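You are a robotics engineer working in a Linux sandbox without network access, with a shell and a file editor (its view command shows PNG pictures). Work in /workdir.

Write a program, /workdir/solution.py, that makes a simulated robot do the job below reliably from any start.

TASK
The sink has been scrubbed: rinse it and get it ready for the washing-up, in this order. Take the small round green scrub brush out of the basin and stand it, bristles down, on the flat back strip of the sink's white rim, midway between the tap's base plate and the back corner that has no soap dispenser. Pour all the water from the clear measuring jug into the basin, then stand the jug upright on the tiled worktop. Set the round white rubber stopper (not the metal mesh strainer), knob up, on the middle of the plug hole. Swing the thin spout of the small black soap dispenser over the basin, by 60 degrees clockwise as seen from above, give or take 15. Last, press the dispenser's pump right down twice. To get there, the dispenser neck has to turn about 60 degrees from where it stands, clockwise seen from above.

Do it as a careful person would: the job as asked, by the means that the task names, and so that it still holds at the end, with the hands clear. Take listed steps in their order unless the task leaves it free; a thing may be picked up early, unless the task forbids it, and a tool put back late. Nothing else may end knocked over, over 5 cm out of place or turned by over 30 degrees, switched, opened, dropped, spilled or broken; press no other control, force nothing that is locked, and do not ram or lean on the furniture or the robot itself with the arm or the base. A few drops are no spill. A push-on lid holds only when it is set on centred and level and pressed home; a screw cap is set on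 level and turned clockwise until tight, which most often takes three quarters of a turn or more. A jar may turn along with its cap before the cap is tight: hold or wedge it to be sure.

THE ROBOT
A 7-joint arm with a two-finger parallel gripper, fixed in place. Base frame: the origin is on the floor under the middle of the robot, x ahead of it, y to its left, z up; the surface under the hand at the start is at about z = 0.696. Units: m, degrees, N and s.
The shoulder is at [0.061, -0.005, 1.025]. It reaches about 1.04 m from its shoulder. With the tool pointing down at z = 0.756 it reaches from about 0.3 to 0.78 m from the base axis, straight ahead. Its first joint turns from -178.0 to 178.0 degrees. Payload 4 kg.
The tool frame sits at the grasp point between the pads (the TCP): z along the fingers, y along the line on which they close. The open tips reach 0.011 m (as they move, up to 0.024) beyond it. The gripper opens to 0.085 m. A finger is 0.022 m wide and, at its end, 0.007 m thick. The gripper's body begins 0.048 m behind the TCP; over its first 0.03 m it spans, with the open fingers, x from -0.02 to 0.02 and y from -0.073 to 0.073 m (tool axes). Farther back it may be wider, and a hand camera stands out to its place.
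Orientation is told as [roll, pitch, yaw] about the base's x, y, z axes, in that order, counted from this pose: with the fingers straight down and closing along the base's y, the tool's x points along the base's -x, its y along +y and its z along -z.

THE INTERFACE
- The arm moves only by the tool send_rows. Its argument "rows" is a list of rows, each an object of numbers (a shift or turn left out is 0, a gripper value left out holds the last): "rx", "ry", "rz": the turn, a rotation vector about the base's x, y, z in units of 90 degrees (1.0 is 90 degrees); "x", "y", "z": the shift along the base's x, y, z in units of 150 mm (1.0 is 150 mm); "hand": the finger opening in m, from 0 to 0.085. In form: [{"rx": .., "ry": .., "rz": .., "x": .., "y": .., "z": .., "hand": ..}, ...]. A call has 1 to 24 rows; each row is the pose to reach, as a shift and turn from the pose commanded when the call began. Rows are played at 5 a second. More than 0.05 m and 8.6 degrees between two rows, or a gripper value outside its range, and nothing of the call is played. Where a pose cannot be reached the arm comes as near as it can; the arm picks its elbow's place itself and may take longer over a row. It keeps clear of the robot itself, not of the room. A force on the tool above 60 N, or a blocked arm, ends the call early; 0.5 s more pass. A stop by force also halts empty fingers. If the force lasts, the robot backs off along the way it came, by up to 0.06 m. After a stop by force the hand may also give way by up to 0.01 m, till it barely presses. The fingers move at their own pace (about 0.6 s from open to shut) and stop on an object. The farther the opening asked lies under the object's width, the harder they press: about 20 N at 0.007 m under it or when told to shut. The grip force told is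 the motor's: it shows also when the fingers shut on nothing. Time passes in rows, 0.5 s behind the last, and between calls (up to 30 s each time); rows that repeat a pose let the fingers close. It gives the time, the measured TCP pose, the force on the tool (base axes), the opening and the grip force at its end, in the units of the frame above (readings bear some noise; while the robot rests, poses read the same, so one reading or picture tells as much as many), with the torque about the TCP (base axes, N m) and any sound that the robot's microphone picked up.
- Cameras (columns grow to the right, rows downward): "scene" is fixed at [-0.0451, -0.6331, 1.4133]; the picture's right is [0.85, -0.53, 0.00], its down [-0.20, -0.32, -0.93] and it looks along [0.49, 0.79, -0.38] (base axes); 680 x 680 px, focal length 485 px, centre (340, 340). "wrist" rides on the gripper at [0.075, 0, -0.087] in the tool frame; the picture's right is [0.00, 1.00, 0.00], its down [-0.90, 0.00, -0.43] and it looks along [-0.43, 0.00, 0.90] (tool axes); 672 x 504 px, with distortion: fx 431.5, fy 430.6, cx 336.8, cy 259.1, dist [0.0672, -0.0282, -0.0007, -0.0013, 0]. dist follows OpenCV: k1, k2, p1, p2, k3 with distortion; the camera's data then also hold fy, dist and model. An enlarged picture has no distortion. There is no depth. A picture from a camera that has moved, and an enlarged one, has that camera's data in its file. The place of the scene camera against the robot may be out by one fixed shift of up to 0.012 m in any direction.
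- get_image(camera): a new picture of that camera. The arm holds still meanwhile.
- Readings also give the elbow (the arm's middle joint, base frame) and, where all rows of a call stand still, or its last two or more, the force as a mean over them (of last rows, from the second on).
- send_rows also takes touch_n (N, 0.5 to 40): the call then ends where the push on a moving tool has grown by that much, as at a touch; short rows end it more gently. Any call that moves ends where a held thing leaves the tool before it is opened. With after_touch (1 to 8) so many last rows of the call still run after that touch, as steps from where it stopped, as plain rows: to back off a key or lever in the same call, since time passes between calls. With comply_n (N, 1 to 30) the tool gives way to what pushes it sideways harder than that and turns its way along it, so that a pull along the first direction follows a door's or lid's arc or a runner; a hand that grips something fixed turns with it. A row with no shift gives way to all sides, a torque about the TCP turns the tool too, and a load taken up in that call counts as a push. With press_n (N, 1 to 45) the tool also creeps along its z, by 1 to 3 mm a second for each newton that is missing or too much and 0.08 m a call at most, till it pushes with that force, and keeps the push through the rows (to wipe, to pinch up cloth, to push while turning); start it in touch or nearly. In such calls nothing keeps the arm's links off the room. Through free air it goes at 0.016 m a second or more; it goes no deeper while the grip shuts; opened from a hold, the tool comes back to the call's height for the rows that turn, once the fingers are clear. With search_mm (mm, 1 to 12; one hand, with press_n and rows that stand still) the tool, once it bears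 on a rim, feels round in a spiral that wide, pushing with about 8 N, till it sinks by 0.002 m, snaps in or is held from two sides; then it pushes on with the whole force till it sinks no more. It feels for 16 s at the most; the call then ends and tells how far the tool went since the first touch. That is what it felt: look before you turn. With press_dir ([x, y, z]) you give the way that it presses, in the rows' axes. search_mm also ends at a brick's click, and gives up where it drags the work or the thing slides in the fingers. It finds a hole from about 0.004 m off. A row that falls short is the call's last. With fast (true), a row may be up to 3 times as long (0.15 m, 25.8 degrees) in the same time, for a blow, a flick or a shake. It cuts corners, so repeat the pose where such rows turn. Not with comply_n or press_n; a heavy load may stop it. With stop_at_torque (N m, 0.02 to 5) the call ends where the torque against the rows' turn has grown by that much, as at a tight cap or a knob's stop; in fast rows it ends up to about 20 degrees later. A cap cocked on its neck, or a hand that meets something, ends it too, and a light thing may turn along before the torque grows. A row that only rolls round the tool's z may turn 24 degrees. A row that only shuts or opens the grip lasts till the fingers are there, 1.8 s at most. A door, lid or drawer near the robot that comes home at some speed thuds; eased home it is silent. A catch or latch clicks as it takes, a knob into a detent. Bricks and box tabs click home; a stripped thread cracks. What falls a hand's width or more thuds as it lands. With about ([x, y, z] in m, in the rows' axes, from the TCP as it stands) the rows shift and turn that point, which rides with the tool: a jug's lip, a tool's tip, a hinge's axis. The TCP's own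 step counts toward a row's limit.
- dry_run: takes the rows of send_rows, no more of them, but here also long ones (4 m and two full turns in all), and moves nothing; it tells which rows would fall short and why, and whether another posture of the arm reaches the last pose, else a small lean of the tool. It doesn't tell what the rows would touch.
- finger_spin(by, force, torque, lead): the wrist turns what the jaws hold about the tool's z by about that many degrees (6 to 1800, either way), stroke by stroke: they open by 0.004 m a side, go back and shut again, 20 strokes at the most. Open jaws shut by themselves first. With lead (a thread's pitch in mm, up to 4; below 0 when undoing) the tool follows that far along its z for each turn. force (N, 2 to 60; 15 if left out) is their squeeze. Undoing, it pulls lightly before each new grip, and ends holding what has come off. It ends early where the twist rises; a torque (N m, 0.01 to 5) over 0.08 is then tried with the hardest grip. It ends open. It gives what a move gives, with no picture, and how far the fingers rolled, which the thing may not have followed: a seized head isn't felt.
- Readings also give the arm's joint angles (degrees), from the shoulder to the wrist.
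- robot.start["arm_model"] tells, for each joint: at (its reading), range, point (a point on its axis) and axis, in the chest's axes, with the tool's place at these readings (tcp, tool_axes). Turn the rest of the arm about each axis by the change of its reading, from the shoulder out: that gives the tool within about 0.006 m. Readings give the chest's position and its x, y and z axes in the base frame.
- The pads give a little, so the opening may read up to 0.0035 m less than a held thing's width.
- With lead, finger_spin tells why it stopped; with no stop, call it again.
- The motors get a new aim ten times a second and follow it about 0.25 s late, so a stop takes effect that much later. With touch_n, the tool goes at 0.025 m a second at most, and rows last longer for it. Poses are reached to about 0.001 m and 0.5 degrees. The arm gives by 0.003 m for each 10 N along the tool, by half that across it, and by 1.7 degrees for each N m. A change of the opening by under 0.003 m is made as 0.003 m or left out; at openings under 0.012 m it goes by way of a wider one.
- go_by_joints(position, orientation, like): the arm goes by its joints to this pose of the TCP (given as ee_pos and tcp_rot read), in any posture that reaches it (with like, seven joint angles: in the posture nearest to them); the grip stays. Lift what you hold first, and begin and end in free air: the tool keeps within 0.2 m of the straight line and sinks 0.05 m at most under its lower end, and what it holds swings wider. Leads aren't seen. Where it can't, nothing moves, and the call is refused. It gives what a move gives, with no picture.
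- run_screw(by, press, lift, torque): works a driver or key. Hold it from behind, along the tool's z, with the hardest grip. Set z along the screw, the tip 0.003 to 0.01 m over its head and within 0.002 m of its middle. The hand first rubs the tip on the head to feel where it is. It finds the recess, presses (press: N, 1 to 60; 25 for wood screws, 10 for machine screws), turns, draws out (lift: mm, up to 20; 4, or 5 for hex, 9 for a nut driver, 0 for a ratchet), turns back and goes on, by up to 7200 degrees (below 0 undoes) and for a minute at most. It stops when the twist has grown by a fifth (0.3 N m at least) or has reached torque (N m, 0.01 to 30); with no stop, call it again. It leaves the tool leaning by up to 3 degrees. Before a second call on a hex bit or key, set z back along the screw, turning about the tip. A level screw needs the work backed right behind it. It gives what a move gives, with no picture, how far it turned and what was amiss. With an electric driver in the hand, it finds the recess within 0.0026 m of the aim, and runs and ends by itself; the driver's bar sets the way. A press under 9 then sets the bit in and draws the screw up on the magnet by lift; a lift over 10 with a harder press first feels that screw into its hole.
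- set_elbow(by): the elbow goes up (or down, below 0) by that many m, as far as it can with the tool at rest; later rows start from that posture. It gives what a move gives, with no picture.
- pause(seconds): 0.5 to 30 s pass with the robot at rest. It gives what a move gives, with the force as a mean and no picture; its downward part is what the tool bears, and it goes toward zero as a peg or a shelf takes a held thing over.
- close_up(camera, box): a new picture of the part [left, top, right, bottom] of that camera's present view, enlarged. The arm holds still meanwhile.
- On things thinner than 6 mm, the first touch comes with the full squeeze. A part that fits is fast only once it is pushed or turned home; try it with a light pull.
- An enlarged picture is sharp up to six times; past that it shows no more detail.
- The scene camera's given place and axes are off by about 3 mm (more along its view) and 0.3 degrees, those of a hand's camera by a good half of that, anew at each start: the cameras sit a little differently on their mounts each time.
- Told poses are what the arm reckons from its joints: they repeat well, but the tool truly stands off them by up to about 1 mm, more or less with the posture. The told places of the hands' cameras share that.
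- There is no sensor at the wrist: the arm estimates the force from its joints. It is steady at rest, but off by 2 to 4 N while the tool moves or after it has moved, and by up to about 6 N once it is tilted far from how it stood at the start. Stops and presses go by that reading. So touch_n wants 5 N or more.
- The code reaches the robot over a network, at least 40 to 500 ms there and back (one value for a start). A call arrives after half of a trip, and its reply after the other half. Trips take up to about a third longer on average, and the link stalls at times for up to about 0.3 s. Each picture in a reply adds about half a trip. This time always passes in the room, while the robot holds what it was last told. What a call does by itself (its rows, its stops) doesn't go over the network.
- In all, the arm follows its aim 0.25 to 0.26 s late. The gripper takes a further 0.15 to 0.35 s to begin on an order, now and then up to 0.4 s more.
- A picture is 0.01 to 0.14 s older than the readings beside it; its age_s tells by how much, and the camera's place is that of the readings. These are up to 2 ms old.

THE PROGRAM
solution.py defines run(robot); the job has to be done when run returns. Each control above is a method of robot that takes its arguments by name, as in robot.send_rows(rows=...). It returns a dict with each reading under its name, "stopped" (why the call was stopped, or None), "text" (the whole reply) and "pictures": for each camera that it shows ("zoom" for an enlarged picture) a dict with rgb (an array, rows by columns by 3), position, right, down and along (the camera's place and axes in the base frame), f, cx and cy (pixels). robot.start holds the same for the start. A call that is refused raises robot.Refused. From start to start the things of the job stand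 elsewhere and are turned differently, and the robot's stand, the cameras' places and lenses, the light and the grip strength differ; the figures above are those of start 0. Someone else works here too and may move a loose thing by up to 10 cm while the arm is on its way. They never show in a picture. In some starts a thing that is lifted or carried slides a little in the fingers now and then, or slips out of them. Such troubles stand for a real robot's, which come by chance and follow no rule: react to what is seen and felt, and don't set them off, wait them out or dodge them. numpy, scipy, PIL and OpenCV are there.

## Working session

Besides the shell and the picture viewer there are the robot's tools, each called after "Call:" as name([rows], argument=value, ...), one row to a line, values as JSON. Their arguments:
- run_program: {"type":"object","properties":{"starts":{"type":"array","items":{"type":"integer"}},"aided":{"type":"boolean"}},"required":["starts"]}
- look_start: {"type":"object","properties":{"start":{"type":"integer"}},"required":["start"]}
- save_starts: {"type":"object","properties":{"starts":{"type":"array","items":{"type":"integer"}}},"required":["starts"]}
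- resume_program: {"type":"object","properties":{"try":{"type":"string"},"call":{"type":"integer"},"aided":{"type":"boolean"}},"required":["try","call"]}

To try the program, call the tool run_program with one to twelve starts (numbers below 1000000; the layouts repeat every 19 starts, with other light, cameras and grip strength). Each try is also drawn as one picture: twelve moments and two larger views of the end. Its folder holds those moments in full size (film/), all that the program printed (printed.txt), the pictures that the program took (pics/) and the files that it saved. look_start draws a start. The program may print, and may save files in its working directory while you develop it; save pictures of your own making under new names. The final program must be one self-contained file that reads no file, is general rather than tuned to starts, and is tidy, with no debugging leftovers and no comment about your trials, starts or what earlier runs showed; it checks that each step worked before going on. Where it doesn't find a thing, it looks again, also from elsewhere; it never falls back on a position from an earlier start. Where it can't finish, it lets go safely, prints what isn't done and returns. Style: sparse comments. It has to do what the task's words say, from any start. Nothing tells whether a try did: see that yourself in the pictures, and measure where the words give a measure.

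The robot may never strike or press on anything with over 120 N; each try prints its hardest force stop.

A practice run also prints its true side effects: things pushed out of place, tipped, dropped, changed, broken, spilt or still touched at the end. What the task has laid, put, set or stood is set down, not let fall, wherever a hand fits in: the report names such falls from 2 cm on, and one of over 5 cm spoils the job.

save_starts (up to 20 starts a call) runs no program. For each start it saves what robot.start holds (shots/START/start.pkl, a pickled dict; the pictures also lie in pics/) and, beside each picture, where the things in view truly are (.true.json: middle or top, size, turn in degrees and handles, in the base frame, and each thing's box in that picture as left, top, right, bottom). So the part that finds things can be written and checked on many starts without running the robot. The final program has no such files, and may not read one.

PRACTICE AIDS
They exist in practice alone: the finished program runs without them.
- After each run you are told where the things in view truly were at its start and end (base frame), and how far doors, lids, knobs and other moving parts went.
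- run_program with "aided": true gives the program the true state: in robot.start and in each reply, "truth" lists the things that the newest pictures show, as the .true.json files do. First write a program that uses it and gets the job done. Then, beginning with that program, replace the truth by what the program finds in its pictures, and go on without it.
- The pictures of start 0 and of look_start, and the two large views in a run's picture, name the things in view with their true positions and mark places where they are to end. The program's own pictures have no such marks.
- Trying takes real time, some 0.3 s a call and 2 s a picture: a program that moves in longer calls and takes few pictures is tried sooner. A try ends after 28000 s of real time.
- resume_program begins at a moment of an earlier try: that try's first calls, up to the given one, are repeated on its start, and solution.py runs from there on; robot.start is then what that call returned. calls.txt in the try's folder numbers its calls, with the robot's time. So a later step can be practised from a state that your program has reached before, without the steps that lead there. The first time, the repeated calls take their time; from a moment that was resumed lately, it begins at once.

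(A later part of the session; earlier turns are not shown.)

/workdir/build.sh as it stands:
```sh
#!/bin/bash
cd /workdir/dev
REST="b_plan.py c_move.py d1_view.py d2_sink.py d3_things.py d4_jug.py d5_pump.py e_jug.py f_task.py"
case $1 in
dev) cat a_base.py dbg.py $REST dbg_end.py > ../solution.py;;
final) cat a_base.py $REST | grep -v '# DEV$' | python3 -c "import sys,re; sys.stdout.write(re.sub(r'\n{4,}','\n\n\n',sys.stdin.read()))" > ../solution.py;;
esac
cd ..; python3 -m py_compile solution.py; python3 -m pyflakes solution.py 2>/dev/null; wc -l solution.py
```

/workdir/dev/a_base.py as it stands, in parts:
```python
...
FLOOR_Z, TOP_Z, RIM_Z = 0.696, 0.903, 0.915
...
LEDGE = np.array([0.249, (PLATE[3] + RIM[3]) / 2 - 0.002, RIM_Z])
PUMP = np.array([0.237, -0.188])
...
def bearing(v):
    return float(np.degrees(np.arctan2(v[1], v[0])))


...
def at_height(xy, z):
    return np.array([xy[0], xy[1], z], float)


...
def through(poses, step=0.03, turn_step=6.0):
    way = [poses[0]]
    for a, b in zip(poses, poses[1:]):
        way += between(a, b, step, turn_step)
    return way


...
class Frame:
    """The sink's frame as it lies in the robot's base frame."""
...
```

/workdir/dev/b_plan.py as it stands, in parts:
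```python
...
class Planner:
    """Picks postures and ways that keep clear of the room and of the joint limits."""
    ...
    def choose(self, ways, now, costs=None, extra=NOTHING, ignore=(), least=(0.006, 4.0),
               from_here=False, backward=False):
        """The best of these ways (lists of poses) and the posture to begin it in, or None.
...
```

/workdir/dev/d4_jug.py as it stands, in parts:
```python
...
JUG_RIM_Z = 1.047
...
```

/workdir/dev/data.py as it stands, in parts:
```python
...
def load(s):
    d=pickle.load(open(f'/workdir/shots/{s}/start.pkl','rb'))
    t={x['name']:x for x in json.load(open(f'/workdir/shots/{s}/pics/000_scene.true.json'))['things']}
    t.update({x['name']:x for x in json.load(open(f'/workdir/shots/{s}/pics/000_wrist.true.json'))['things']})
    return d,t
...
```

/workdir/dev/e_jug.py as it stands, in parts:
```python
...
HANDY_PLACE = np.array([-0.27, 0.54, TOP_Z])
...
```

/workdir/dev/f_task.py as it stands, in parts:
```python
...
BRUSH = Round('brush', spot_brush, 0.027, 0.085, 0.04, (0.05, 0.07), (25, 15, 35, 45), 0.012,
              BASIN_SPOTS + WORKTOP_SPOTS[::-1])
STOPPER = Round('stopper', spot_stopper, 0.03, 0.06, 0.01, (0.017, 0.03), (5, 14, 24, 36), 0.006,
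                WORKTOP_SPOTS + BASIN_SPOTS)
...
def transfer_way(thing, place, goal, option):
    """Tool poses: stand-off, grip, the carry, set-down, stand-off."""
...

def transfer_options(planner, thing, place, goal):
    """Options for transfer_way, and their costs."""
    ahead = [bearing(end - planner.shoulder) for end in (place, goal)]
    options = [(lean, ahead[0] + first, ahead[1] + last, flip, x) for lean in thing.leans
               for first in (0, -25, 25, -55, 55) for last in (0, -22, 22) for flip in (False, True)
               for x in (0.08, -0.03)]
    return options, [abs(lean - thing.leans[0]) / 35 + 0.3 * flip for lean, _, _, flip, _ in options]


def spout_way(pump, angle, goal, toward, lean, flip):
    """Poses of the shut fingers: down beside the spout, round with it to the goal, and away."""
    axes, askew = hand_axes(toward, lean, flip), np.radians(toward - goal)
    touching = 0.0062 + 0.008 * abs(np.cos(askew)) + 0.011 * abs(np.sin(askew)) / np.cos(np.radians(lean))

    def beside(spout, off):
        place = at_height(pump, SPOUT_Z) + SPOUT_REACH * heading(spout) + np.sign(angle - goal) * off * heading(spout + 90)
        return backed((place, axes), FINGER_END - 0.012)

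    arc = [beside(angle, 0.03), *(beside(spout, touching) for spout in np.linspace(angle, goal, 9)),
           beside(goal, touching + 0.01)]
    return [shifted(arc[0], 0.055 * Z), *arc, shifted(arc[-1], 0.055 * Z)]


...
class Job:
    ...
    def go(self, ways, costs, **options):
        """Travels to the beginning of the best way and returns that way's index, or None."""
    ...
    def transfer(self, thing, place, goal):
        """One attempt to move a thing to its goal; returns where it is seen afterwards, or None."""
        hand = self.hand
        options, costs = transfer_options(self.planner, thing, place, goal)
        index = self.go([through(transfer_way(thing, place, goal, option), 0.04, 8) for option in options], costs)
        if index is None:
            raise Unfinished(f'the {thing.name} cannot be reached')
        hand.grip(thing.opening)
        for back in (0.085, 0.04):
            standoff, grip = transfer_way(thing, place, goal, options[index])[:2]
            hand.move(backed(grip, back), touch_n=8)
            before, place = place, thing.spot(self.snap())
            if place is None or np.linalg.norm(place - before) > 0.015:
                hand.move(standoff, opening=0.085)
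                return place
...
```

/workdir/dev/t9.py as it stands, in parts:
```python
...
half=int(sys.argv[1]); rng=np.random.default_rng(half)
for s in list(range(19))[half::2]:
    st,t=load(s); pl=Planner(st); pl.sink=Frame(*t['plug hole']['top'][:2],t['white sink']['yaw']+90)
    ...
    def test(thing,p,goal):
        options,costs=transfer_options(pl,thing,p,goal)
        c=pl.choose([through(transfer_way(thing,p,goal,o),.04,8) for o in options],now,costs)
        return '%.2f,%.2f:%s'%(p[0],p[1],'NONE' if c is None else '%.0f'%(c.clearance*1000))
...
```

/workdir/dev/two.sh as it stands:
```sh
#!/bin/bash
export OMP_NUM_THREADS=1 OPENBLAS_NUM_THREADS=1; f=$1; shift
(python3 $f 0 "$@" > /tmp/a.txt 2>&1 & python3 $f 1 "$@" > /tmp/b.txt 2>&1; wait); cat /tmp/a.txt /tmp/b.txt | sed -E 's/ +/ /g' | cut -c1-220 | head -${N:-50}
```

```bash
cd /workdir/dev && cat > t10.py <<'E'
import sys,time
log=lambda *a:None
for f in 'a_base b_plan c_move d1_view d2_sink d3_things d4_jug d5_pump e_jug f_task'.split(): exec(open(f+'.py').read())
from data import load
half=int(sys.argv[1]); rng=np.random.default_rng(half)
for s in [12,2,13,0][half::2]:
    st,t=load(s); pl=Planner(st); pl.sink=Frame(*t['plug hole']['top'][:2],t['white sink']['yaw']+90)
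    pl.room.things.update(pump=(PUMP - (0.03, 0.0), 0.07, .99),jug=((-0.27, 0.6), 0.22, JUG_RIM_Z))
    now=np.radians(st['joint angles']); row=[]; t0=time.time()
    def test(thing,p,goal,leans):
        ahead=bearing(p-pl.shoulder); out=[]
        for lean in leans:
            opts=[(lean,ahead+f,ahead+f,flip,0) for f in range(-180,180,20) for flip in (0,1)]
            c=pl.choose([through(transfer_way(thing,p,goal,o)[:3],.04,8) for o in opts],now,least=(-.01,3))
            out.append('-' if c is None else '%d/%d%s'%(c.clearance*1000,opts[c.index][1]-ahead,'f'*opts[c.index][3]))
        print('%2d'%s,p[:2],*out,flush=True)
    for p in [(.135,-.2),(.11,-.19),(.03,-.2),(-.02,-.1)]: test(BRUSH,at_height(p,FLOOR_Z),LEDGE,(3,15,25,35,45,55))
    pl.room.things.update(jug=(HANDY_PLACE,.105,JUG_RIM_Z),brush=(LEDGE,.033,.97))
    for p in [(.157,.429),(.057,.52),(.13,.48)]: test(STOPPER,at_height(p,TOP_Z),FLOOR_Z*Z,(5,14,24,36,45,55))
E
time ./two.sh t10.py; grep -h "MOVED" -r /dev/null; cd ..; for r in 008 009 010; do python3 dev/summ.py $r 2>/dev/null | grep -o "start[0-9]*\|MOVED [a-z]* ([^)]*)->([^)]*) at [0-9]*" | tr '\n' ' '; done
```

```text
12 [ 0.135 -0.2 ] - - - - - -8/-20f
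12 [ 0.11 -0.19] - - -6/-20f -4/-40f 0/-40f 3/-40
12 [ 0.03 -0.2 ] - 0/-100f 17/-60f 33/-80f 27/-80 24/-80
12 [-0.02 -0.1 ] 41/140 40/140 38/-80f 35/-100f 31/-100 5/-80
12 [0.157 0.429] - - - 24/0f 22/39 15/20
12 [0.057 0.52 ] - - - 1/-20f -2/-20f -4/39
12 [0.13 0.48] - - - 5/20 5/20 10/40
13 [ 0.135 -0.2 ] - - - - - -
13 [ 0.11 -0.19] - - 0/-20f 3/-20f 6/-20 -2/-20
13 [ 0.03 -0.2 ] - 0/-100f 18/-60f 31/-60f 26/-80 24/-60
13 [-0.02 -0.1 ] 41/-180 40/-40 38/-60 35/-100 31/-100 13/-100
13 [0.157 0.429] - - 29/20f 26/20f 22/20 15/0
13 [0.057 0.52 ] - - 4/20f 1/20f -2/40f -6/-20
13 [0.13 0.48] - - 5/20f 10/40f 12/40 13/40
 2 [ 0.135 -0.2 ] - - - - - -8/-19
 2 [ 0.11 -0.19] - - -3/-20f 0/-20f 2/-20 0/-40
 2 [ 0.03 -0.2 ] - 0/-100f 17/-59f 28/-59f 27/-80 24/-80
 2 [-0.02 -0.1 ] 41/-180 40/-60 38/-60 35/-100 31/-100 5/-100
 2 [0.157 0.429] - - 25/0f 26/20f 22/20 15/0
 2 [0.057 0.52 ] - - 4/20f 1/20f -2/20f -5/39
 2 [0.13 0.48] - - - 4/20f 10/39 12/39
 0 [ 0.135 -0.2 ] - - - - - -9/-20f
 0 [ 0.11 -0.19] - - -2/-19f 0/-19f 3/-19f -2/-40
 0 [ 0.03 -0.2 ] - 0/-40f 17/-59f 29/-59f 27/-80 24/-80
 0 [-0.02 -0.1 ] 41/140 40/160 38/-59f 35/-100f 31/-100 6/-100
 0 [0.157 0.429] - - 25/0f 24/0f 22/40 15/40
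 0 [0.057 0.52 ] - - 4/-20f 1/-20f -1/39 -4/39
 0 [0.13 0.48] - - 4/-20f 6/39 8/39 10/39
start20 start21 start22 start23 start24 start25 start26 start27 MOVED jug (-0.282, 0.574, 0.975)->(-0.257, 0.524, 0.975) at 14 start28 start29 MOVED stopper (0.057, 0.429, 0.917)->(0.053, 0.418, 0.917) at 27 start31 start32 start33 start34 start35 start36 start37 start28 MOVED brush (0.121, -0.132, 0.723)->(0.102, -0.052, 0.723) at 5 MOVED jug (-0.31, 0.679, 0.975)->(-0.263, 0.52, 0.975) at 16 start31 MOVED jug (-0.279, 0.516, 0.975)->(-0.278, 0.531, 0.975) at 14 start33 MOVED jug (-0.288, 0.686, 0.975)->(-0.27, 0.53, 0.975) at 14 start39 MOVED jug (-0.276, 0.633, 0.975)->(-0.281, 0.527, 0.975) at 14 start40 MOVED jug (-0.271, 0.505, 0.975)->(-0.269, 0.518, 0.975) at 14 
real	0m10.166s
user	0m18.230s
sys	0m1.411s
```

View /workdir/runs/013_start35/film.png

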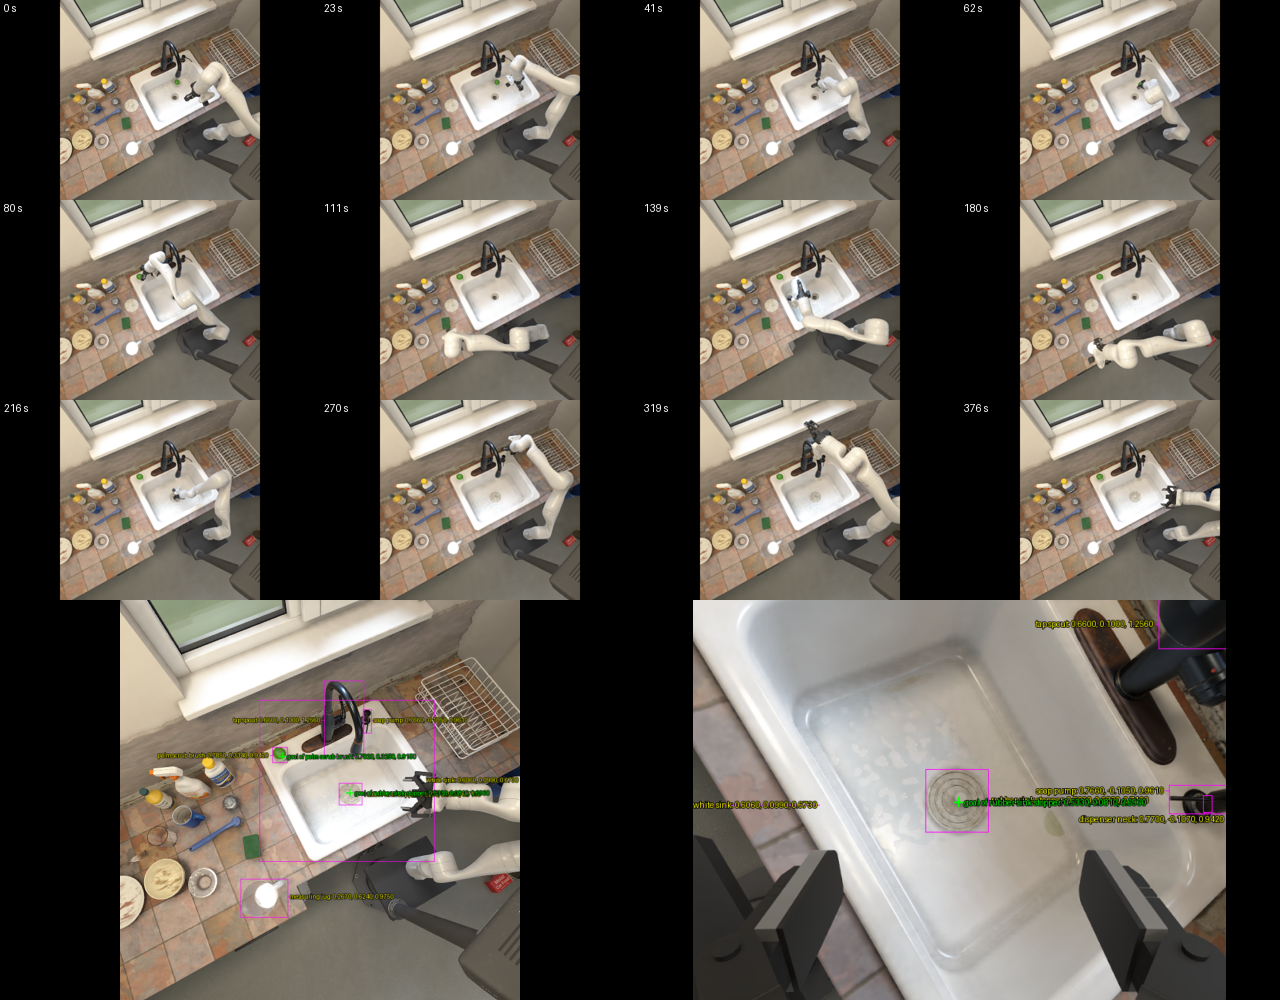

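```bash
cd /workdir/dev && python3 - <<'E'
s=open('f_task.py').read()
a=s.index("def transfer_options"); b=s.index("def spout_way")
s=s[:a]+'''def transfer_options(planner, thing, place, goal, wide):
    """Options for transfer_way, and their costs."""
    ahead = [bearing(end - planner.shoulder) for end in (place, goal)]
    asides = (range(-80, 81, 20), range(-75, 76, 25)) if wide else ((0, -25, 25, -55, 55), (0, -22, 22))
    options = [(lean, ahead[0] + first, ahead[1] + last, flip, x)
               for lean, first, last, flip, x in product(thing.leans, *asides, (False, True), (0.08, -0.03))]
    return options, [abs(lean - thing.leans[0]) / 35 + 0.3 * flip for lean, _, _, flip, _ in options]


'''+s[b:]
s=s.replace('''        options, costs = transfer_options(self.planner, thing, place, goal)
        index = self.go([through(transfer_way(thing, place, goal, option), 0.04, 8) for option in options], costs)
        if index is None:
            raise''','''        for wide, least in ((False, (0.01, 4.0)), (True, (0.0, 4.0))):
            options, costs = transfer_options(self.planner, thing, place, goal, wide)
            ways = [through(transfer_way(thing, place, goal, option), 0.04, 8) for option in options]
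            index = self.go(ways, costs, least=least)
            if index is not None:
                break
        else:
            raise''')
open('f_task.py','w').write(s)
t=open('t9.py').read()
t=t.replace("transfer_options(pl,thing,p,goal)","transfer_options(pl,thing,p,goal,True)").replace("now,costs)","now,costs,least=(0,4))").replace("list(range(19))[half::2]","[12,13,2,17][half::2]").replace("(.135,-.2),","(.11,-.19),")
open('t9.py','w').write(t)
E
time ./two.sh t9.py; cd ..; ./build.sh dev
```

```text
12 [-0.52 -0.08] 0.11,-0.19:NONE 0.14,-0.05:19 0.03,-0.20:5 0.14,0.05:20 -0.02,-0.10:3 || 0.16,0.43:21 0.06,0.52:1 -0.04,0.43:30 0.13,0.48:5 0.12,0.40:30 0.01,0.01:44 7s
 2 [-0.52 -0.03] 0.11,-0.19:2 0.14,-0.05:20 0.03,-0.20:5 0.14,0.05:18 -0.02,-0.10:14 || 0.16,0.43:20 0.06,0.52:5 -0.04,0.43:32 0.13,0.48:4 0.12,0.40:30 0.01,0.01:41 6s
13 [-0.52 0.02] 0.11,-0.19:6 0.14,-0.05:15 0.03,-0.20:4 0.14,0.05:15 -0.02,-0.10:10 || 0.16,0.43:29 0.06,0.52:5 -0.04,0.43:32 0.13,0.48:10 0.12,0.40:27 0.01,0.01:44 8s
17 [-0.49 0.21] 0.11,-0.19:2 0.14,-0.05:21 0.03,-0.20:6 0.14,0.05:15 -0.02,-0.10:22 || 0.16,0.43:29 0.06,0.52:8 -0.04,0.43:32 0.13,0.48:8 0.12,0.40:32 0.01,0.01:42 9s
1489 solution.py
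real	3m12.200s
user	5m27.096s
sys	0m8.947s
```

Call:
run_program(starts=[200,201,202,203,204,205,206,207,208,209,210,211], aided=true)

```text
start 200: the program ran to its end; ended at 368 s after 172 calls; force stops 0; side effects: none; picture: runs/014_start200/film.png
truly, at the start (base frame, m): palm scrub brush middle [0.657, -0.078, 0.723], turned -82.0 degrees; sink ledge top [0.782, 0.275, 0.915], turned -90.0 degrees; measuring jug middle [0.275, 0.568, 0.975], turned -151.0 degrees; white sink middle [0.606, 0.049, 0.673], turned -90.0 degrees; rubber sink stopper middle [0.59, 0.46, 0.917], turned -90.0 degrees; plug hole top [0.533, 0.031, 0.696], turned -90.0 degrees; soap pump middle [0.766, -0.159, 0.961], slid to -0.0 (shut 0.0, open 0.013)
truly, at the end (base frame, m): palm scrub brush middle [0.781, 0.277, 0.942], turned -75.0 degrees; sink ledge top [0.782, 0.275, 0.915], turned -90.0 degrees; measuring jug middle [0.27, 0.565, 0.975], turned -150.0 degrees; white sink middle [0.606, 0.049, 0.673], turned -90.0 degrees; rubber sink stopper middle [0.535, 0.032, 0.71], turned -160.0 degrees; plug hole top [0.533, 0.031, 0.696], turned -90.0 degrees; dispenser neck middle [0.77, -0.157, 0.942], turned to 1.1 degrees (shut 0.0, open 60.0); soap pump middle [0.766, -0.155, 0.961], slid to -0.0 (shut 0.0, open 0.013); tap spout middle [0.66, 0.05, 1.256], turned to 0.0 degrees (shut 0.0, open 55.0); tap lever middle [0.775, -0.024, 1.05], turned to 0.0 degrees (shut 0.0, open 28.0); temperature knob middle [0.769, -0.014, 1.018], turned to -0.0 degrees (shut 0.0, open 80.0)
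truly, parts that move: soap pump slides from 0 (shut) to 13 (open) mm: -0 at the start, -0 to 13 on the way, -0 at the end; tap spout turns from 0 (shut) to 55 (open) degrees: 0 at the start, 0 to 0 on the way, 0 at the end; tap lever turns from 0 (shut) to 28 (open) degrees: 0 at the start, 0 to 0 on the way, 0 at the end; temperature knob turns from 0 (shut) to 80 (open) degrees: -0 at the start, -0 to -0 on the way, -0 at the end; dispenser neck turns from 0 (shut) to 60 (open) degrees: 60 at the start, 1.1 to 60 on the way, 1.1 at the end; cream cleanser flip lid turns from 0 (shut) to 150 (open) degrees: -0 at the start, -0 to -0 on the way, -0 at the end
All steps are done.

start 201: the program ran to its end; ended at 310 s after 157 calls; force stops 0; side effects: none; picture: runs/014_start201/film.png
truly, at the start (base frame, m): palm scrub brush middle [0.31, -0.604, 0.723], turned -1.0 degrees; sink ledge top [0.677, -0.429, 0.915], turned -135.0 degrees; measuring jug middle [0.526, 0.146, 0.975], turned -8.0 degrees; white sink middle [0.392, -0.464, 0.673], turned -135.0 degrees; tiled worktop top [1.124, 0.389, 0.903], turned -135.0 degrees; rubber sink stopper middle [0.672, -0.163, 0.917], turned -135.0 degrees; plug hole top [0.328, -0.426, 0.696], turned -135.0 degrees; soap pump middle [0.358, -0.725, 0.961], slid to -0.0 (shut 0.0, open 0.013); tap spout middle [0.432, -0.502, 1.256], turned to 0.0 degrees (shut 0.0, open 55.0); tap lever middle [0.461, -0.635, 1.05], turned to 0.0 degrees (shut 0.0, open 28.0); temperature knob middle [0.464, -0.624, 1.018], turned to -0.0 degrees (shut 0.0, open 80.0)
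truly, at the end (base frame, m): palm scrub brush middle [0.676, -0.429, 0.942], turned 28.0 degrees; sink ledge top [0.677, -0.429, 0.915], turned -135.0 degrees; measuring jug middle [0.528, 0.146, 0.975], turned -8.0 degrees; white sink middle [0.392, -0.464, 0.673], turned -135.0 degrees; tiled worktop top [1.124, 0.389, 0.903], turned -135.0 degrees; rubber sink stopper middle [0.329, -0.43, 0.71], turned 149.0 degrees; plug hole top [0.328, -0.426, 0.696], turned -135.0 degrees; dispenser neck middle [0.363, -0.726, 0.942], turned to 0.4 degrees (shut 0.0, open 60.0); soap pump middle [0.361, -0.722, 0.961], slid to -0.0 (shut 0.0, open 0.013); tap spout middle [0.432, -0.502, 1.256], turned to 0.0 degrees (shut 0.0, open 55.0)
truly, parts that move: soap pump slides from 0 (shut) to 13 (open) mm: -0 at the start, -0 to 13 on the way, -0 at the end; tap spout turns from 0 (shut) to 55 (open) degrees: 0 at the start, 0 to 0 on the way, 0 at the end; tap lever turns from 0 (shut) to 28 (open) degrees: 0 at the start, 0 to 0 on the way, 0 at the end; temperature knob turns from 0 (shut) to 80 (open) degrees: -0 at the start, -0 to -0 on the way, -0 at the end; dispenser neck turns from 0 (shut) to 60 (open) degrees: 60 at the start, 0.3 to 60 on the way, 0.4 at the end; cream cleanser flip lid turns from 0 (shut) to 150 (open) degrees: -0 at the start, -0 to -0 on the way, -0 at the end; top drawer slides from 0 (shut) to 640 (open) mm: 0 at the start, 0 to 0 on the way, 0 at the end
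All steps are done.

start 202: the program ran to its end; ended at 319 s after 160 calls; force stops 0; side effects: none; picture: runs/014_start202/film.png
truly, at the start (base frame, m): palm scrub brush middle [0.707, -0.008, 0.723], turned -42.0 degrees; sink ledge top [0.832, 0.325, 0.915], turned -90.0 degrees; measuring jug middle [0.304, 0.597, 0.975], turned -2.0 degrees; white sink middle [0.656, 0.099, 0.673], turned -90.0 degrees; rubber sink stopper middle [0.64, 0.51, 0.917], turned -90.0 degrees; plug hole top [0.583, 0.081, 0.696], turned -90.0 degrees; dispenser neck middle [0.82, -0.107, 0.942], turned to 60.0 degrees (shut 0.0, open 60.0); soap pump middle [0.816, -0.109, 0.961], slid to -0.0 (shut 0.0, open 0.013); tap spout middle [0.71, 0.1, 1.256], turned to 0.0 degrees (shut 0.0, open 55.0)
truly, at the end (base frame, m): palm scrub brush middle [0.829, 0.327, 0.942], turned -56.0 degrees; measuring jug middle [0.304, 0.597, 0.975], turned -2.0 degrees; white sink middle [0.656, 0.099, 0.673], turned -90.0 degrees; rubber sink stopper middle [0.64, 0.51, 0.917], turned -90.0 degrees; plug hole top [0.583, 0.081, 0.696], turned -90.0 degrees; soap pump middle [0.816, -0.109, 0.961], slid to -0.0 (shut 0.0, open 0.013); sponge middle [0.515, 0.61, 0.919]; mesh sink strainer middle [0.475, 0.838, 0.918], turned -90.0 degrees; dish brush middle [0.635, 0.725, 0.923], turned -86.0 degrees
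truly, parts that move: dispenser neck turns from 0 (shut) to 60 (open) degrees: 60 at the start, 60 to 60 on the way, 60 at the end; soap pump slides from 0 (shut) to 13 (open) mm: -0 at the start, -0 to -0 on the way, -0 at the end; tap spout turns from 0 (shut) to 55 (open) degrees: 0 at the start, 0 to 0 on the way, 0 at the end; tap lever turns from 0 (shut) to 28 (open) degrees: 0 at the start, 0 to 0 on the way, 0 at the end; temperature knob turns from 0 (shut) to 80 (open) degrees: -0 at the start, -0 to -0 on the way, -0 at the end; cream cleanser flip lid turns from 0 (shut) to 150 (open) degrees: -0 at the start, -0 to -0 on the way, -0 at the end; top drawer slides from 0 (shut) to 640 (open) mm: 0 at the start, 0 to 0 on the way, 0 at the end
Stopped: the jug could not be emptied and stood on the worktop. Not done: emptying the jug, setting the stopper, swinging the spout, pressing the pump twice, the last check.

start 203: the program ran to its end; ended at 291 s after 145 calls; force stops 0; side effects: none; picture: runs/014_start203/film.png
truly, at the start (base frame, m): palm scrub brush middle [0.71, -0.142, 0.724], turned -170.0 degrees; sink ledge top [0.832, 0.225, 0.915], turned -90.0 degrees; measuring jug middle [0.313, 0.599, 0.975], turned -112.0 degrees; white sink middle [0.655, -0.001, 0.673], turned -90.0 degrees; rubber sink stopper middle [0.64, 0.41, 0.917], turned -90.0 degrees; plug hole top [0.583, -0.019, 0.696], turned -90.0 degrees; dispenser neck middle [0.82, -0.207, 0.942], turned to 60.0 degrees (shut 0.0, open 60.0); soap pump middle [0.816, -0.209, 0.961], slid to -0.0 (shut 0.0, open 0.013); tap spout middle [0.71, 0.0, 1.256], turned to 0.0 degrees (shut 0.0, open 55.0)
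truly, at the end (base frame, m): palm scrub brush middle [0.83, 0.229, 0.942], turned -120.0 degrees; sink ledge top [0.832, 0.225, 0.915], turned -90.0 degrees; measuring jug middle [0.31, 0.595, 0.975], turned -111.0 degrees; white sink middle [0.655, -0.001, 0.673], turned -90.0 degrees; rubber sink stopper middle [0.583, -0.018, 0.71], turned -106.0 degrees; plug hole top [0.583, -0.019, 0.696], turned -90.0 degrees; dispenser neck middle [0.82, -0.207, 0.942], turned to 0.4 degrees (shut 0.0, open 60.0); soap pump middle [0.816, -0.205, 0.961], slid to -0.0 (shut 0.0, open 0.013); tap spout middle [0.71, 0.0, 1.256], turned to 0.0 degrees (shut 0.0, open 55.0)
truly, parts that move: dispenser neck turns from 0 (shut) to 60 (open) degrees: 60 at the start, 0.4 to 60 on the way, 0.4 at the end; soap pump slides from 0 (shut) to 13 (open) mm: -0 at the start, -0 to 13 on the way, -0 at the end; tap spout turns from 0 (shut) to 55 (open) degrees: 0 at the start, 0 to 0 on the way, 0 at the end; tap lever turns from 0 (shut) to 28 (open) degrees: 0 at the start, 0 to 0 on the way, 0 at the end; temperature knob turns from 0 (shut) to 80 (open) degrees: -0 at the start, -0 to -0 on the way, -0 at the end; top drawer slides from 0 (shut) to 640 (open) mm: 0 at the start, 0 to 0 on the way, 0 at the end; end cupboard drawer slides from 0 (shut) to 545 (open) mm: 0 at the start, 0 to 0 on the way, 0 at the end; right sink cupboard door turns from 0 (shut) to 108 (open) degrees: 0 at the start, 0 to 0 on the way, 0 at the end
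All steps are done.

start 204: the program ran to its end; ended at 339 s after 156 calls; force stops 0; side effects: none; picture: runs/014_start204/film.png
truly, at the start (base frame, m): palm scrub brush middle [0.66, -0.098, 0.724], turned 31.0 degrees; sink ledge top [0.782, 0.275, 0.915], turned -90.0 degrees; measuring jug middle [0.245, 0.717, 0.975], turned -116.0 degrees; white sink middle [0.606, 0.049, 0.673], turned -90.0 degrees; rubber sink stopper middle [0.59, 0.46, 0.917], turned -90.0 degrees; plug hole top [0.533, 0.031, 0.696], turned -90.0 degrees; dispenser neck middle [0.77, -0.157, 0.942], turned to 60.0 degrees (shut 0.0, open 60.0); soap pump middle [0.766, -0.159, 0.961], slid to -0.0 (shut 0.0, open 0.013); tap spout middle [0.66, 0.05, 1.256], turned to 0.0 degrees (shut 0.0, open 55.0)
truly, at the end (base frame, m): palm scrub brush middle [0.781, 0.279, 0.942], turned 59.0 degrees; measuring jug middle [0.245, 0.717, 0.975], turned -116.0 degrees; white sink middle [0.606, 0.049, 0.673], turned -90.0 degrees; tiled worktop top [0.52, 1.17, 0.903], turned -90.0 degrees; rubber sink stopper middle [0.59, 0.46, 0.917], turned -90.0 degrees; soap pump middle [0.766, -0.159, 0.961], slid to -0.0 (shut 0.0, open 0.013); mesh sink strainer middle [0.425, 0.788, 0.918], turned -90.0 degrees; sponge middle [0.465, 0.56, 0.919]; dish brush middle [0.585, 0.675, 0.923], turned -86.0 degrees; cereal bowl middle [0.5, 0.9, 0.937], turned -90.0 degrees
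truly, parts that move: dispenser neck turns from 0 (shut) to 60 (open) degrees: 60 at the start, 60 to 60 on the way, 60 at the end; soap pump slides from 0 (shut) to 13 (open) mm: -0 at the start, -0 to -0 on the way, -0 at the end; tap spout turns from 0 (shut) to 55 (open) degrees: 0 at the start, 0 to 0 on the way, 0 at the end; tap lever turns from 0 (shut) to 28 (open) degrees: 0 at the start, 0 to 0 on the way, 0 at the end; temperature knob turns from 0 (shut) to 80 (open) degrees: -0 at the start, -0 to -0 on the way, -0 at the end; cream cleanser flip lid turns from 0 (shut) to 150 (open) degrees: -0 at the start, -0 to -0 on the way, -0 at the end; top drawer slides from 0 (shut) to 640 (open) mm: 0 at the start, 0 to 0 on the way, 0 at the end
Stopped: the jug could not be emptied and stood on the worktop. Not done: emptying the jug, setting the stopper, swinging the spout, pressing the pump twice, the last check.

start 205: the program ran to its end; ended at 348 s after 165 calls; force stops 0; side effects: none; picture: runs/014_start205/film.png
truly, at the start (base frame, m): palm scrub brush middle [0.659, -0.11, 0.724], turned 10.0 degrees; sink ledge top [0.782, 0.275, 0.915], turned -90.0 degrees; measuring jug middle [0.247, 0.548, 0.975], turned -10.0 degrees; white sink middle [0.605, 0.049, 0.673], turned -90.0 degrees; rubber sink stopper middle [0.59, 0.46, 0.917], turned -90.0 degrees; plug hole top [0.533, 0.031, 0.696], turned -90.0 degrees; soap pump middle [0.766, -0.159, 0.961], slid to -0.0 (shut 0.0, open 0.013); tap spout middle [0.66, 0.05, 1.256], turned to 0.0 degrees (shut 0.0, open 55.0)
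truly, at the end (base frame, m): palm scrub brush middle [0.78, 0.276, 0.942], turned 41.0 degrees; sink ledge top [0.782, 0.275, 0.915], turned -90.0 degrees; measuring jug middle [0.252, 0.547, 0.975], turned -10.0 degrees; white sink middle [0.605, 0.049, 0.673], turned -90.0 degrees; rubber sink stopper middle [0.534, 0.031, 0.71], turned -130.0 degrees; plug hole top [0.533, 0.031, 0.696], turned -90.0 degrees; dispenser neck middle [0.77, -0.157, 0.942], turned to -1.1 degrees (shut 0.0, open 60.0); soap pump middle [0.766, -0.155, 0.961], slid to -0.0 (shut 0.0, open 0.013); tap spout middle [0.66, 0.05, 1.256], turned to 0.0 degrees (shut 0.0, open 55.0); tap lever middle [0.775, -0.023, 1.05], turned to 0.0 degrees (shut 0.0, open 28.0); temperature knob middle [0.769, -0.013, 1.018], turned to -0.0 degrees (shut 0.0, open 80.0)
truly, parts that move: soap pump slides from 0 (shut) to 13 (open) mm: -0 at the start, -0 to 13 on the way, -0 at the end; tap spout turns from 0 (shut) to 55 (open) degrees: 0 at the start, 0 to 0 on the way, 0 at the end; tap lever turns from 0 (shut) to 28 (open) degrees: 0 at the start, 0 to 0 on the way, 0 at the end; temperature knob turns from 0 (shut) to 80 (open) degrees: -0 at the start, -0 to -0 on the way, -0 at the end; dispenser neck turns from 0 (shut) to 60 (open) degrees: 60 at the start, -1.1 to 60 on the way, -1.1 at the end; cream cleanser flip lid turns from 0 (shut) to 150 (open) degrees: -0 at the start, -0 to -0 on the way, -0 at the end; spray bottle trigger turns from 0 (shut) to 20 (open) degrees: -0 at the start, -0 to -0 on the way, -0 at the end; top drawer slides from 0 (shut) to 640 (open) mm: 0 at the start, 0 to 0 on the way, 0 at the end
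All steps are done.

start 206: the program ran to its end; ended at 284 s after 146 calls; force stops 0; side effects: none; picture: runs/014_start206/film.png
truly, at the start (base frame, m): palm scrub brush middle [0.656, -0.008, 0.723], turned 163.0 degrees; sink ledge top [0.782, 0.325, 0.915], turned -90.0 degrees; measuring jug middle [0.267, 0.625, 0.975], turned -83.0 degrees; white sink middle [0.605, 0.099, 0.673], turned -90.0 degrees; rubber sink stopper middle [0.59, 0.51, 0.917], turned -90.0 degrees; soap pump middle [0.766, -0.109, 0.961], slid to -0.0 (shut 0.0, open 0.013)
truly, at the end (base frame, m): palm scrub brush middle [0.783, 0.332, 0.942], turned -150.0 degrees; sink ledge top [0.782, 0.325, 0.915], turned -90.0 degrees; measuring jug middle [0.267, 0.625, 0.975], turned -83.0 degrees; white sink middle [0.605, 0.099, 0.673], turned -90.0 degrees; rubber sink stopper middle [0.59, 0.51, 0.917], turned -90.0 degrees; soap pump middle [0.766, -0.109, 0.961], slid to -0.0 (shut 0.0, open 0.013); sponge middle [0.465, 0.61, 0.919]; mesh sink strainer middle [0.425, 0.838, 0.918], turned -90.0 degrees; dish brush middle [0.585, 0.725, 0.923], turned -86.0 degrees
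truly, parts that move: soap pump slides from 0 (shut) to 13 (open) mm: -0 at the start, -0 to -0 on the way, -0 at the end; tap spout turns from 0 (shut) to 55 (open) degrees: 0 at the start, 0 to 0 on the way, 0 at the end; tap lever turns from 0 (shut) to 28 (open) degrees: 0 at the start, 0 to 0 on the way, 0 at the end; temperature knob turns from 0 (shut) to 80 (open) degrees: -0 at the start, -0 to -0 on the way, -0 at the end; dispenser neck turns from 0 (shut) to 60 (open) degrees: 60 at the start, 60 to 60 on the way, 60 at the end; end cupboard drawer slides from 0 (shut) to 545 (open) mm: 0 at the start, 0 to 0 on the way, 0 at the end; cream cleanser flip lid turns from 0 (shut) to 150 (open) degrees: -0 at the start, -0 to -0 on the way, -0 at the end; top drawer slides from 0 (shut) to 640 (open) mm: 0 at the start, 0 to 0 on the way, 0 at the end
Stopped: the jug could not be emptied and stood on the worktop. Not done: emptying the jug, setting the stopper, swinging the spout, pressing the pump twice, the last check.

start 207: the program ran to its end; ended at 364 s after 155 calls; force stops 0; side effects: none; picture: runs/014_start207/film.png
truly, at the start (base frame, m): palm scrub brush middle [0.268, -0.636, 0.723], turned -107.0 degrees; sink ledge top [0.606, -0.5, 0.915], turned -135.0 degrees; measuring jug middle [0.527, 0.19, 0.975], turned -134.0 degrees; white sink middle [0.321, -0.535, 0.673], turned -135.0 degrees; rubber sink stopper middle [0.601, -0.233, 0.917], turned -135.0 degrees; plug hole top [0.257, -0.496, 0.696], turned -135.0 degrees; soap pump middle [0.288, -0.796, 0.961], slid to -0.0 (shut 0.0, open 0.013); tap spout middle [0.361, -0.573, 1.256], turned to 0.0 degrees (shut 0.0, open 55.0)
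truly, at the end (base frame, m): palm scrub brush middle [0.605, -0.5, 0.942], turned -80.0 degrees; sink ledge top [0.606, -0.5, 0.915], turned -135.0 degrees; measuring jug middle [0.524, 0.185, 0.975], turned -135.0 degrees; white sink middle [0.321, -0.535, 0.673], turned -135.0 degrees; rubber sink stopper middle [0.258, -0.498, 0.71], turned 148.0 degrees; plug hole top [0.257, -0.496, 0.696], turned -135.0 degrees; dispenser neck middle [0.292, -0.797, 0.942], turned to 0.9 degrees (shut 0.0, open 60.0); soap pump middle [0.291, -0.792, 0.961], slid to -0.0 (shut 0.0, open 0.013); tap spout middle [0.361, -0.573, 1.256], turned to 0.0 degrees (shut 0.0, open 55.0)
truly, parts that move: soap pump slides from 0 (shut) to 13 (open) mm: -0 at the start, -0 to 13 on the way, -0 at the end; tap spout turns from 0 (shut) to 55 (open) degrees: 0 at the start, 0 to 0 on the way, 0 at the end; tap lever turns from 0 (shut) to 28 (open) degrees: 0 at the start, 0 to 0 on the way, 0 at the end; temperature knob turns from 0 (shut) to 80 (open) degrees: -0 at the start, -0 to -0 on the way, -0 at the end; dispenser neck turns from 0 (shut) to 60 (open) degrees: 60 at the start, 0.9 to 60 on the way, 0.9 at the end; cream cleanser flip lid turns from 0 (shut) to 150 (open) degrees: -0 at the start, -0 to -0 on the way, -0 at the end; spray bottle trigger turns from 0 (shut) to 20 (open) degrees: -0 at the start, -0 to -0 on the way, -0 at the end; top drawer slides from 0 (shut) to 640 (open) mm: 0 at the start, 0 to 0 on the way, 0 at the end
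All steps are done.

start 208: the program ran to its end; ended at 376 s after 192 calls; force stops 0; side effects: none; picture: runs/014_start208/film.png
truly, at the start (base frame, m): palm scrub brush middle [0.657, -0.028, 0.723], turned -82.0 degrees; sink ledge top [0.782, 0.325, 0.915], turned -90.0 degrees; measuring jug middle [0.287, 0.682, 0.975], turned -165.0 degrees; white sink middle [0.606, 0.099, 0.673], turned -90.0 degrees; rubber sink stopper middle [0.59, 0.51, 0.917], turned -90.0 degrees; plug hole top [0.533, 0.081, 0.696], turned -90.0 degrees; soap pump middle [0.766, -0.109, 0.961], slid to -0.0 (shut 0.0, open 0.013); tap spout middle [0.66, 0.1, 1.256], turned to 0.0 degrees (shut 0.0, open 55.0); sponge middle [0.465, 0.61, 0.919]
truly, at the end (base frame, m): palm scrub brush middle [0.775, 0.321, 0.942], turned -56.0 degrees; sink ledge top [0.782, 0.325, 0.915], turned -90.0 degrees; measuring jug middle [0.257, 0.601, 0.975], turned -110.0 degrees; white sink middle [0.606, 0.099, 0.673], turned -90.0 degrees; rubber sink stopper middle [0.538, 0.081, 0.71], turned -127.0 degrees; plug hole top [0.533, 0.081, 0.696], turned -90.0 degrees; dispenser neck middle [0.77, -0.107, 0.942], turned to 2.3 degrees (shut 0.0, open 60.0); soap pump middle [0.766, -0.105, 0.961], slid to -0.0 (shut 0.0, open 0.013); tap spout middle [0.66, 0.1, 1.256], turned to 0.0 degrees (shut 0.0, open 55.0); tap lever middle [0.775, 0.026, 1.05], turned to 0.0 degrees (shut 0.0, open 28.0); temperature knob middle [0.77, 0.036, 1.018], turned to -0.0 degrees (shut 0.0, open 80.0)
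truly, parts that move: soap pump slides from 0 (shut) to 13 (open) mm: -0 at the start, -0 to 13 on the way, -0 at the end; tap spout turns from 0 (shut) to 55 (open) degrees: 0 at the start, 0 to 0 on the way, 0 at the end; tap lever turns from 0 (shut) to 28 (open) degrees: 0 at the start, 0 to 0 on the way, 0 at the end; dispenser neck turns from 0 (shut) to 60 (open) degrees: 60 at the start, 2.3 to 60 on the way, 2.3 at the end; temperature knob turns from 0 (shut) to 80 (open) degrees: -0 at the start, -0 to -0 on the way, -0 at the end; cream cleanser flip lid turns from 0 (shut) to 150 (open) degrees: -0 at the start, -0 to -0 on the way, -0 at the end; spray bottle trigger turns from 0 (shut) to 20 (open) degrees: -0 at the start, -0 to -0 on the way, -0 at the end; top drawer slides from 0 (shut) to 640 (open) mm: 0 at the start, 0 to 0 on the way, 0 at the end
All steps are done.

start 209: the program ran to its end; ended at 421 s after 191 calls; force stops 0; side effects: none; picture: runs/014_start209/film.png
truly, at the start (base frame, m): palm scrub brush middle [0.649, -0.069, 0.723], turned 2.0 degrees; sink ledge top [0.782, 0.275, 0.915], turned -90.0 degrees; measuring jug middle [0.247, 0.666, 0.975], turned 21.0 degrees; white sink middle [0.606, 0.049, 0.673], turned -90.0 degrees; rubber sink stopper middle [0.59, 0.46, 0.917], turned -90.0 degrees; plug hole top [0.533, 0.031, 0.696], turned -90.0 degrees; soap pump middle [0.766, -0.159, 0.961], slid to -0.0 (shut 0.0, open 0.013)
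truly, at the end (base frame, m): palm scrub brush middle [0.783, 0.278, 0.942], turned 60.0 degrees; sink ledge top [0.782, 0.275, 0.915], turned -90.0 degrees; measuring jug middle [0.262, 0.542, 0.975], turned -77.0 degrees; white sink middle [0.606, 0.049, 0.673], turned -90.0 degrees; rubber sink stopper middle [0.534, 0.033, 0.71], turned -160.0 degrees; plug hole top [0.533, 0.031, 0.696], turned -90.0 degrees; dispenser neck middle [0.77, -0.157, 0.942], turned to -2.0 degrees (shut 0.0, open 60.0); soap pump middle [0.766, -0.155, 0.961], slid to -0.0 (shut 0.0, open 0.013); tap spout middle [0.66, 0.05, 1.256], turned to 0.0 degrees (shut 0.0, open 55.0); tap lever middle [0.775, -0.024, 1.05], turned to 0.0 degrees (shut 0.0, open 28.0); temperature knob middle [0.769, -0.014, 1.018], turned to -0.0 degrees (shut 0.0, open 80.0)
truly, parts that move: soap pump slides from 0 (shut) to 13 (open) mm: -0 at the start, -0 to 13 on the way, -0 at the end; tap spout turns from 0 (shut) to 55 (open) degrees: 0 at the start, 0 to 0 on the way, 0 at the end; tap lever turns from 0 (shut) to 28 (open) degrees: 0 at the start, 0 to 0 on the way, 0 at the end; temperature knob turns from 0 (shut) to 80 (open) degrees: -0 at the start, -0 to -0 on the way, -0 at the end; dispenser neck turns from 0 (shut) to 60 (open) degrees: 60 at the start, -2 to 60 on the way, -2 at the end; cream cleanser flip lid turns from 0 (shut) to 150 (open) degrees: -0 at the start, -0 to -0 on the way, -0 at the end; top drawer slides from 0 (shut) to 640 (open) mm: 0 at the start, 0 to 0 on the way, 0 at the end; second drawer slides from 0 (shut) to 640 (open) mm: 0 at the start, 0 to 0 on the way, 0 at the end
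All steps are done.

start 210: the program ran to its end; ended at 357 s after 176 calls; force stops 0; side effects: none; picture: runs/014_start210/film.png
truly, at the start (base frame, m): palm scrub brush middle [0.658, -0.018, 0.723], turned 150.0 degrees; sink ledge top [0.782, 0.325, 0.915], turned -90.0 degrees; measuring jug middle [0.257, 0.714, 0.975], turned -109.0 degrees; white sink middle [0.606, 0.099, 0.673], turned -90.0 degrees; rubber sink stopper middle [0.59, 0.51, 0.917], turned -90.0 degrees; plug hole top [0.533, 0.081, 0.696], turned -90.0 degrees; dispenser neck middle [0.77, -0.107, 0.942], turned to 60.0 degrees (shut 0.0, open 60.0); soap pump middle [0.766, -0.109, 0.961], slid to -0.0 (shut 0.0, open 0.013); tap spout middle [0.66, 0.1, 1.256], turned to 0.0 degrees (shut 0.0, open 55.0); temperature knob middle [0.77, 0.036, 1.018], turned to -0.0 degrees (shut 0.0, open 80.0)
truly, at the end (base frame, m): palm scrub brush middle [0.784, 0.327, 0.942], turned 176.0 degrees; sink ledge top [0.782, 0.325, 0.915], turned -90.0 degrees; measuring jug middle [0.268, 0.592, 0.975], turned -104.0 degrees; white sink middle [0.606, 0.099, 0.673], turned -90.0 degrees; rubber sink stopper middle [0.536, 0.08, 0.71], turned -99.0 degrees; plug hole top [0.533, 0.081, 0.696], turned -90.0 degrees; dispenser neck middle [0.77, -0.107, 0.942], turned to 0.2 degrees (shut 0.0, open 60.0); soap pump middle [0.766, -0.105, 0.961], slid to -0.0 (shut 0.0, open 0.013); tap spout middle [0.66, 0.1, 1.256], turned to 0.0 degrees (shut 0.0, open 55.0); tap lever middle [0.775, 0.026, 1.05], turned to 0.0 degrees (shut 0.0, open 28.0); temperature knob middle [0.77, 0.036, 1.018], turned to -0.0 degrees (shut 0.0, open 80.0)
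truly, parts that move: dispenser neck turns from 0 (shut) to 60 (open) degrees: 60 at the start, 0.2 to 60 on the way, 0.2 at the end; soap pump slides from 0 (shut) to 13 (open) mm: -0 at the start, -0 to 13 on the way, -0 at the end; tap spout turns from 0 (shut) to 55 (open) degrees: 0 at the start, 0 to 0 on the way, 0 at the end; temperature knob turns from 0 (shut) to 80 (open) degrees: -0 at the start, -0 to -0 on the way, -0 at the end; tap lever turns from 0 (shut) to 28 (open) degrees: 0 at the start, 0 to 0 on the way, 0 at the end; cream cleanser flip lid turns from 0 (shut) to 150 (open) degrees: -0 at the start, -0 to -0 on the way, -0 at the end; spray bottle trigger turns from 0 (shut) to 20 (open) degrees: -0 at the start, -0 to -0 on the way, -0 at the end; top drawer slides from 0 (shut) to 640 (open) mm: 0 at the start, 0 to 0 on the way, 0 at the end
All steps are done.

start 211: the program ran to its end; ended at 371 s after 173 calls; force stops 0; side effects: none; picture: runs/014_start211/film.png
truly, at the start (base frame, m): palm scrub brush middle [0.707, -0.106, 0.723], turned 141.0 degrees; sink ledge top [0.832, 0.275, 0.915], turned -90.0 degrees; measuring jug middle [0.312, 0.536, 0.975], turned 94.0 degrees; white sink middle [0.656, 0.049, 0.673], turned -90.0 degrees; rubber sink stopper middle [0.64, 0.46, 0.917], turned -90.0 degrees; plug hole top [0.583, 0.031, 0.696], turned -90.0 degrees; dispenser neck middle [0.82, -0.157, 0.942], turned to 60.0 degrees (shut 0.0, open 60.0); soap pump middle [0.816, -0.159, 0.961], slid to -0.0 (shut 0.0, open 0.013); tap spout middle [0.71, 0.05, 1.256], turned to 0.0 degrees (shut 0.0, open 55.0)
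truly, at the end (base frame, m): palm scrub brush middle [0.829, 0.279, 0.942], turned 175.0 degrees; sink ledge top [0.832, 0.275, 0.915], turned -90.0 degrees; measuring jug middle [0.306, 0.546, 0.975], turned -104.0 degrees; white sink middle [0.656, 0.049, 0.673], turned -90.0 degrees; rubber sink stopper middle [0.584, 0.033, 0.71], turned -127.0 degrees; plug hole top [0.583, 0.031, 0.696], turned -90.0 degrees; dispenser neck middle [0.82, -0.157, 0.942], turned to -1.9 degrees (shut 0.0, open 60.0); soap pump middle [0.816, -0.155, 0.961], slid to -0.0 (shut 0.0, open 0.013); tap spout middle [0.71, 0.05, 1.256], turned to 0.0 degrees (shut 0.0, open 55.0); tap lever middle [0.825, -0.024, 1.05], turned to 0.0 degrees (shut 0.0, open 28.0); temperature knob middle [0.819, -0.014, 1.018], turned to -0.0 degrees (shut 0.0, open 80.0)
truly, parts that move: dispenser neck turns from 0 (shut) to 60 (open) degrees: 60 at the start, -1.9 to 60 on the way, -1.9 at the end; soap pump slides from 0 (shut) to 13 (open) mm: -0 at the start, -0 to 13 on the way, -0 at the end; tap spout turns from 0 (shut) to 55 (open) degrees: 0 at the start, 0 to 0 on the way, 0 at the end; tap lever turns from 0 (shut) to 28 (open) degrees: 0 at the start, 0 to 0 on the way, 0 at the end; temperature knob turns from 0 (shut) to 80 (open) degrees: -0 at the start, -0 to -0 on the way, -0 at the end; cream cleanser flip lid turns from 0 (shut) to 150 (open) degrees: -0 at the start, -0 to -0 on the way, -0 at the end; top drawer slides from 0 (shut) to 640 (open) mm: 0 at the start, 0 to 0 on the way, 0 at the end; window sash turns from 0 (shut) to 80 (open) degrees: 0 at the start, 0 to 0 on the way, 0 at the end
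All steps are done.
```

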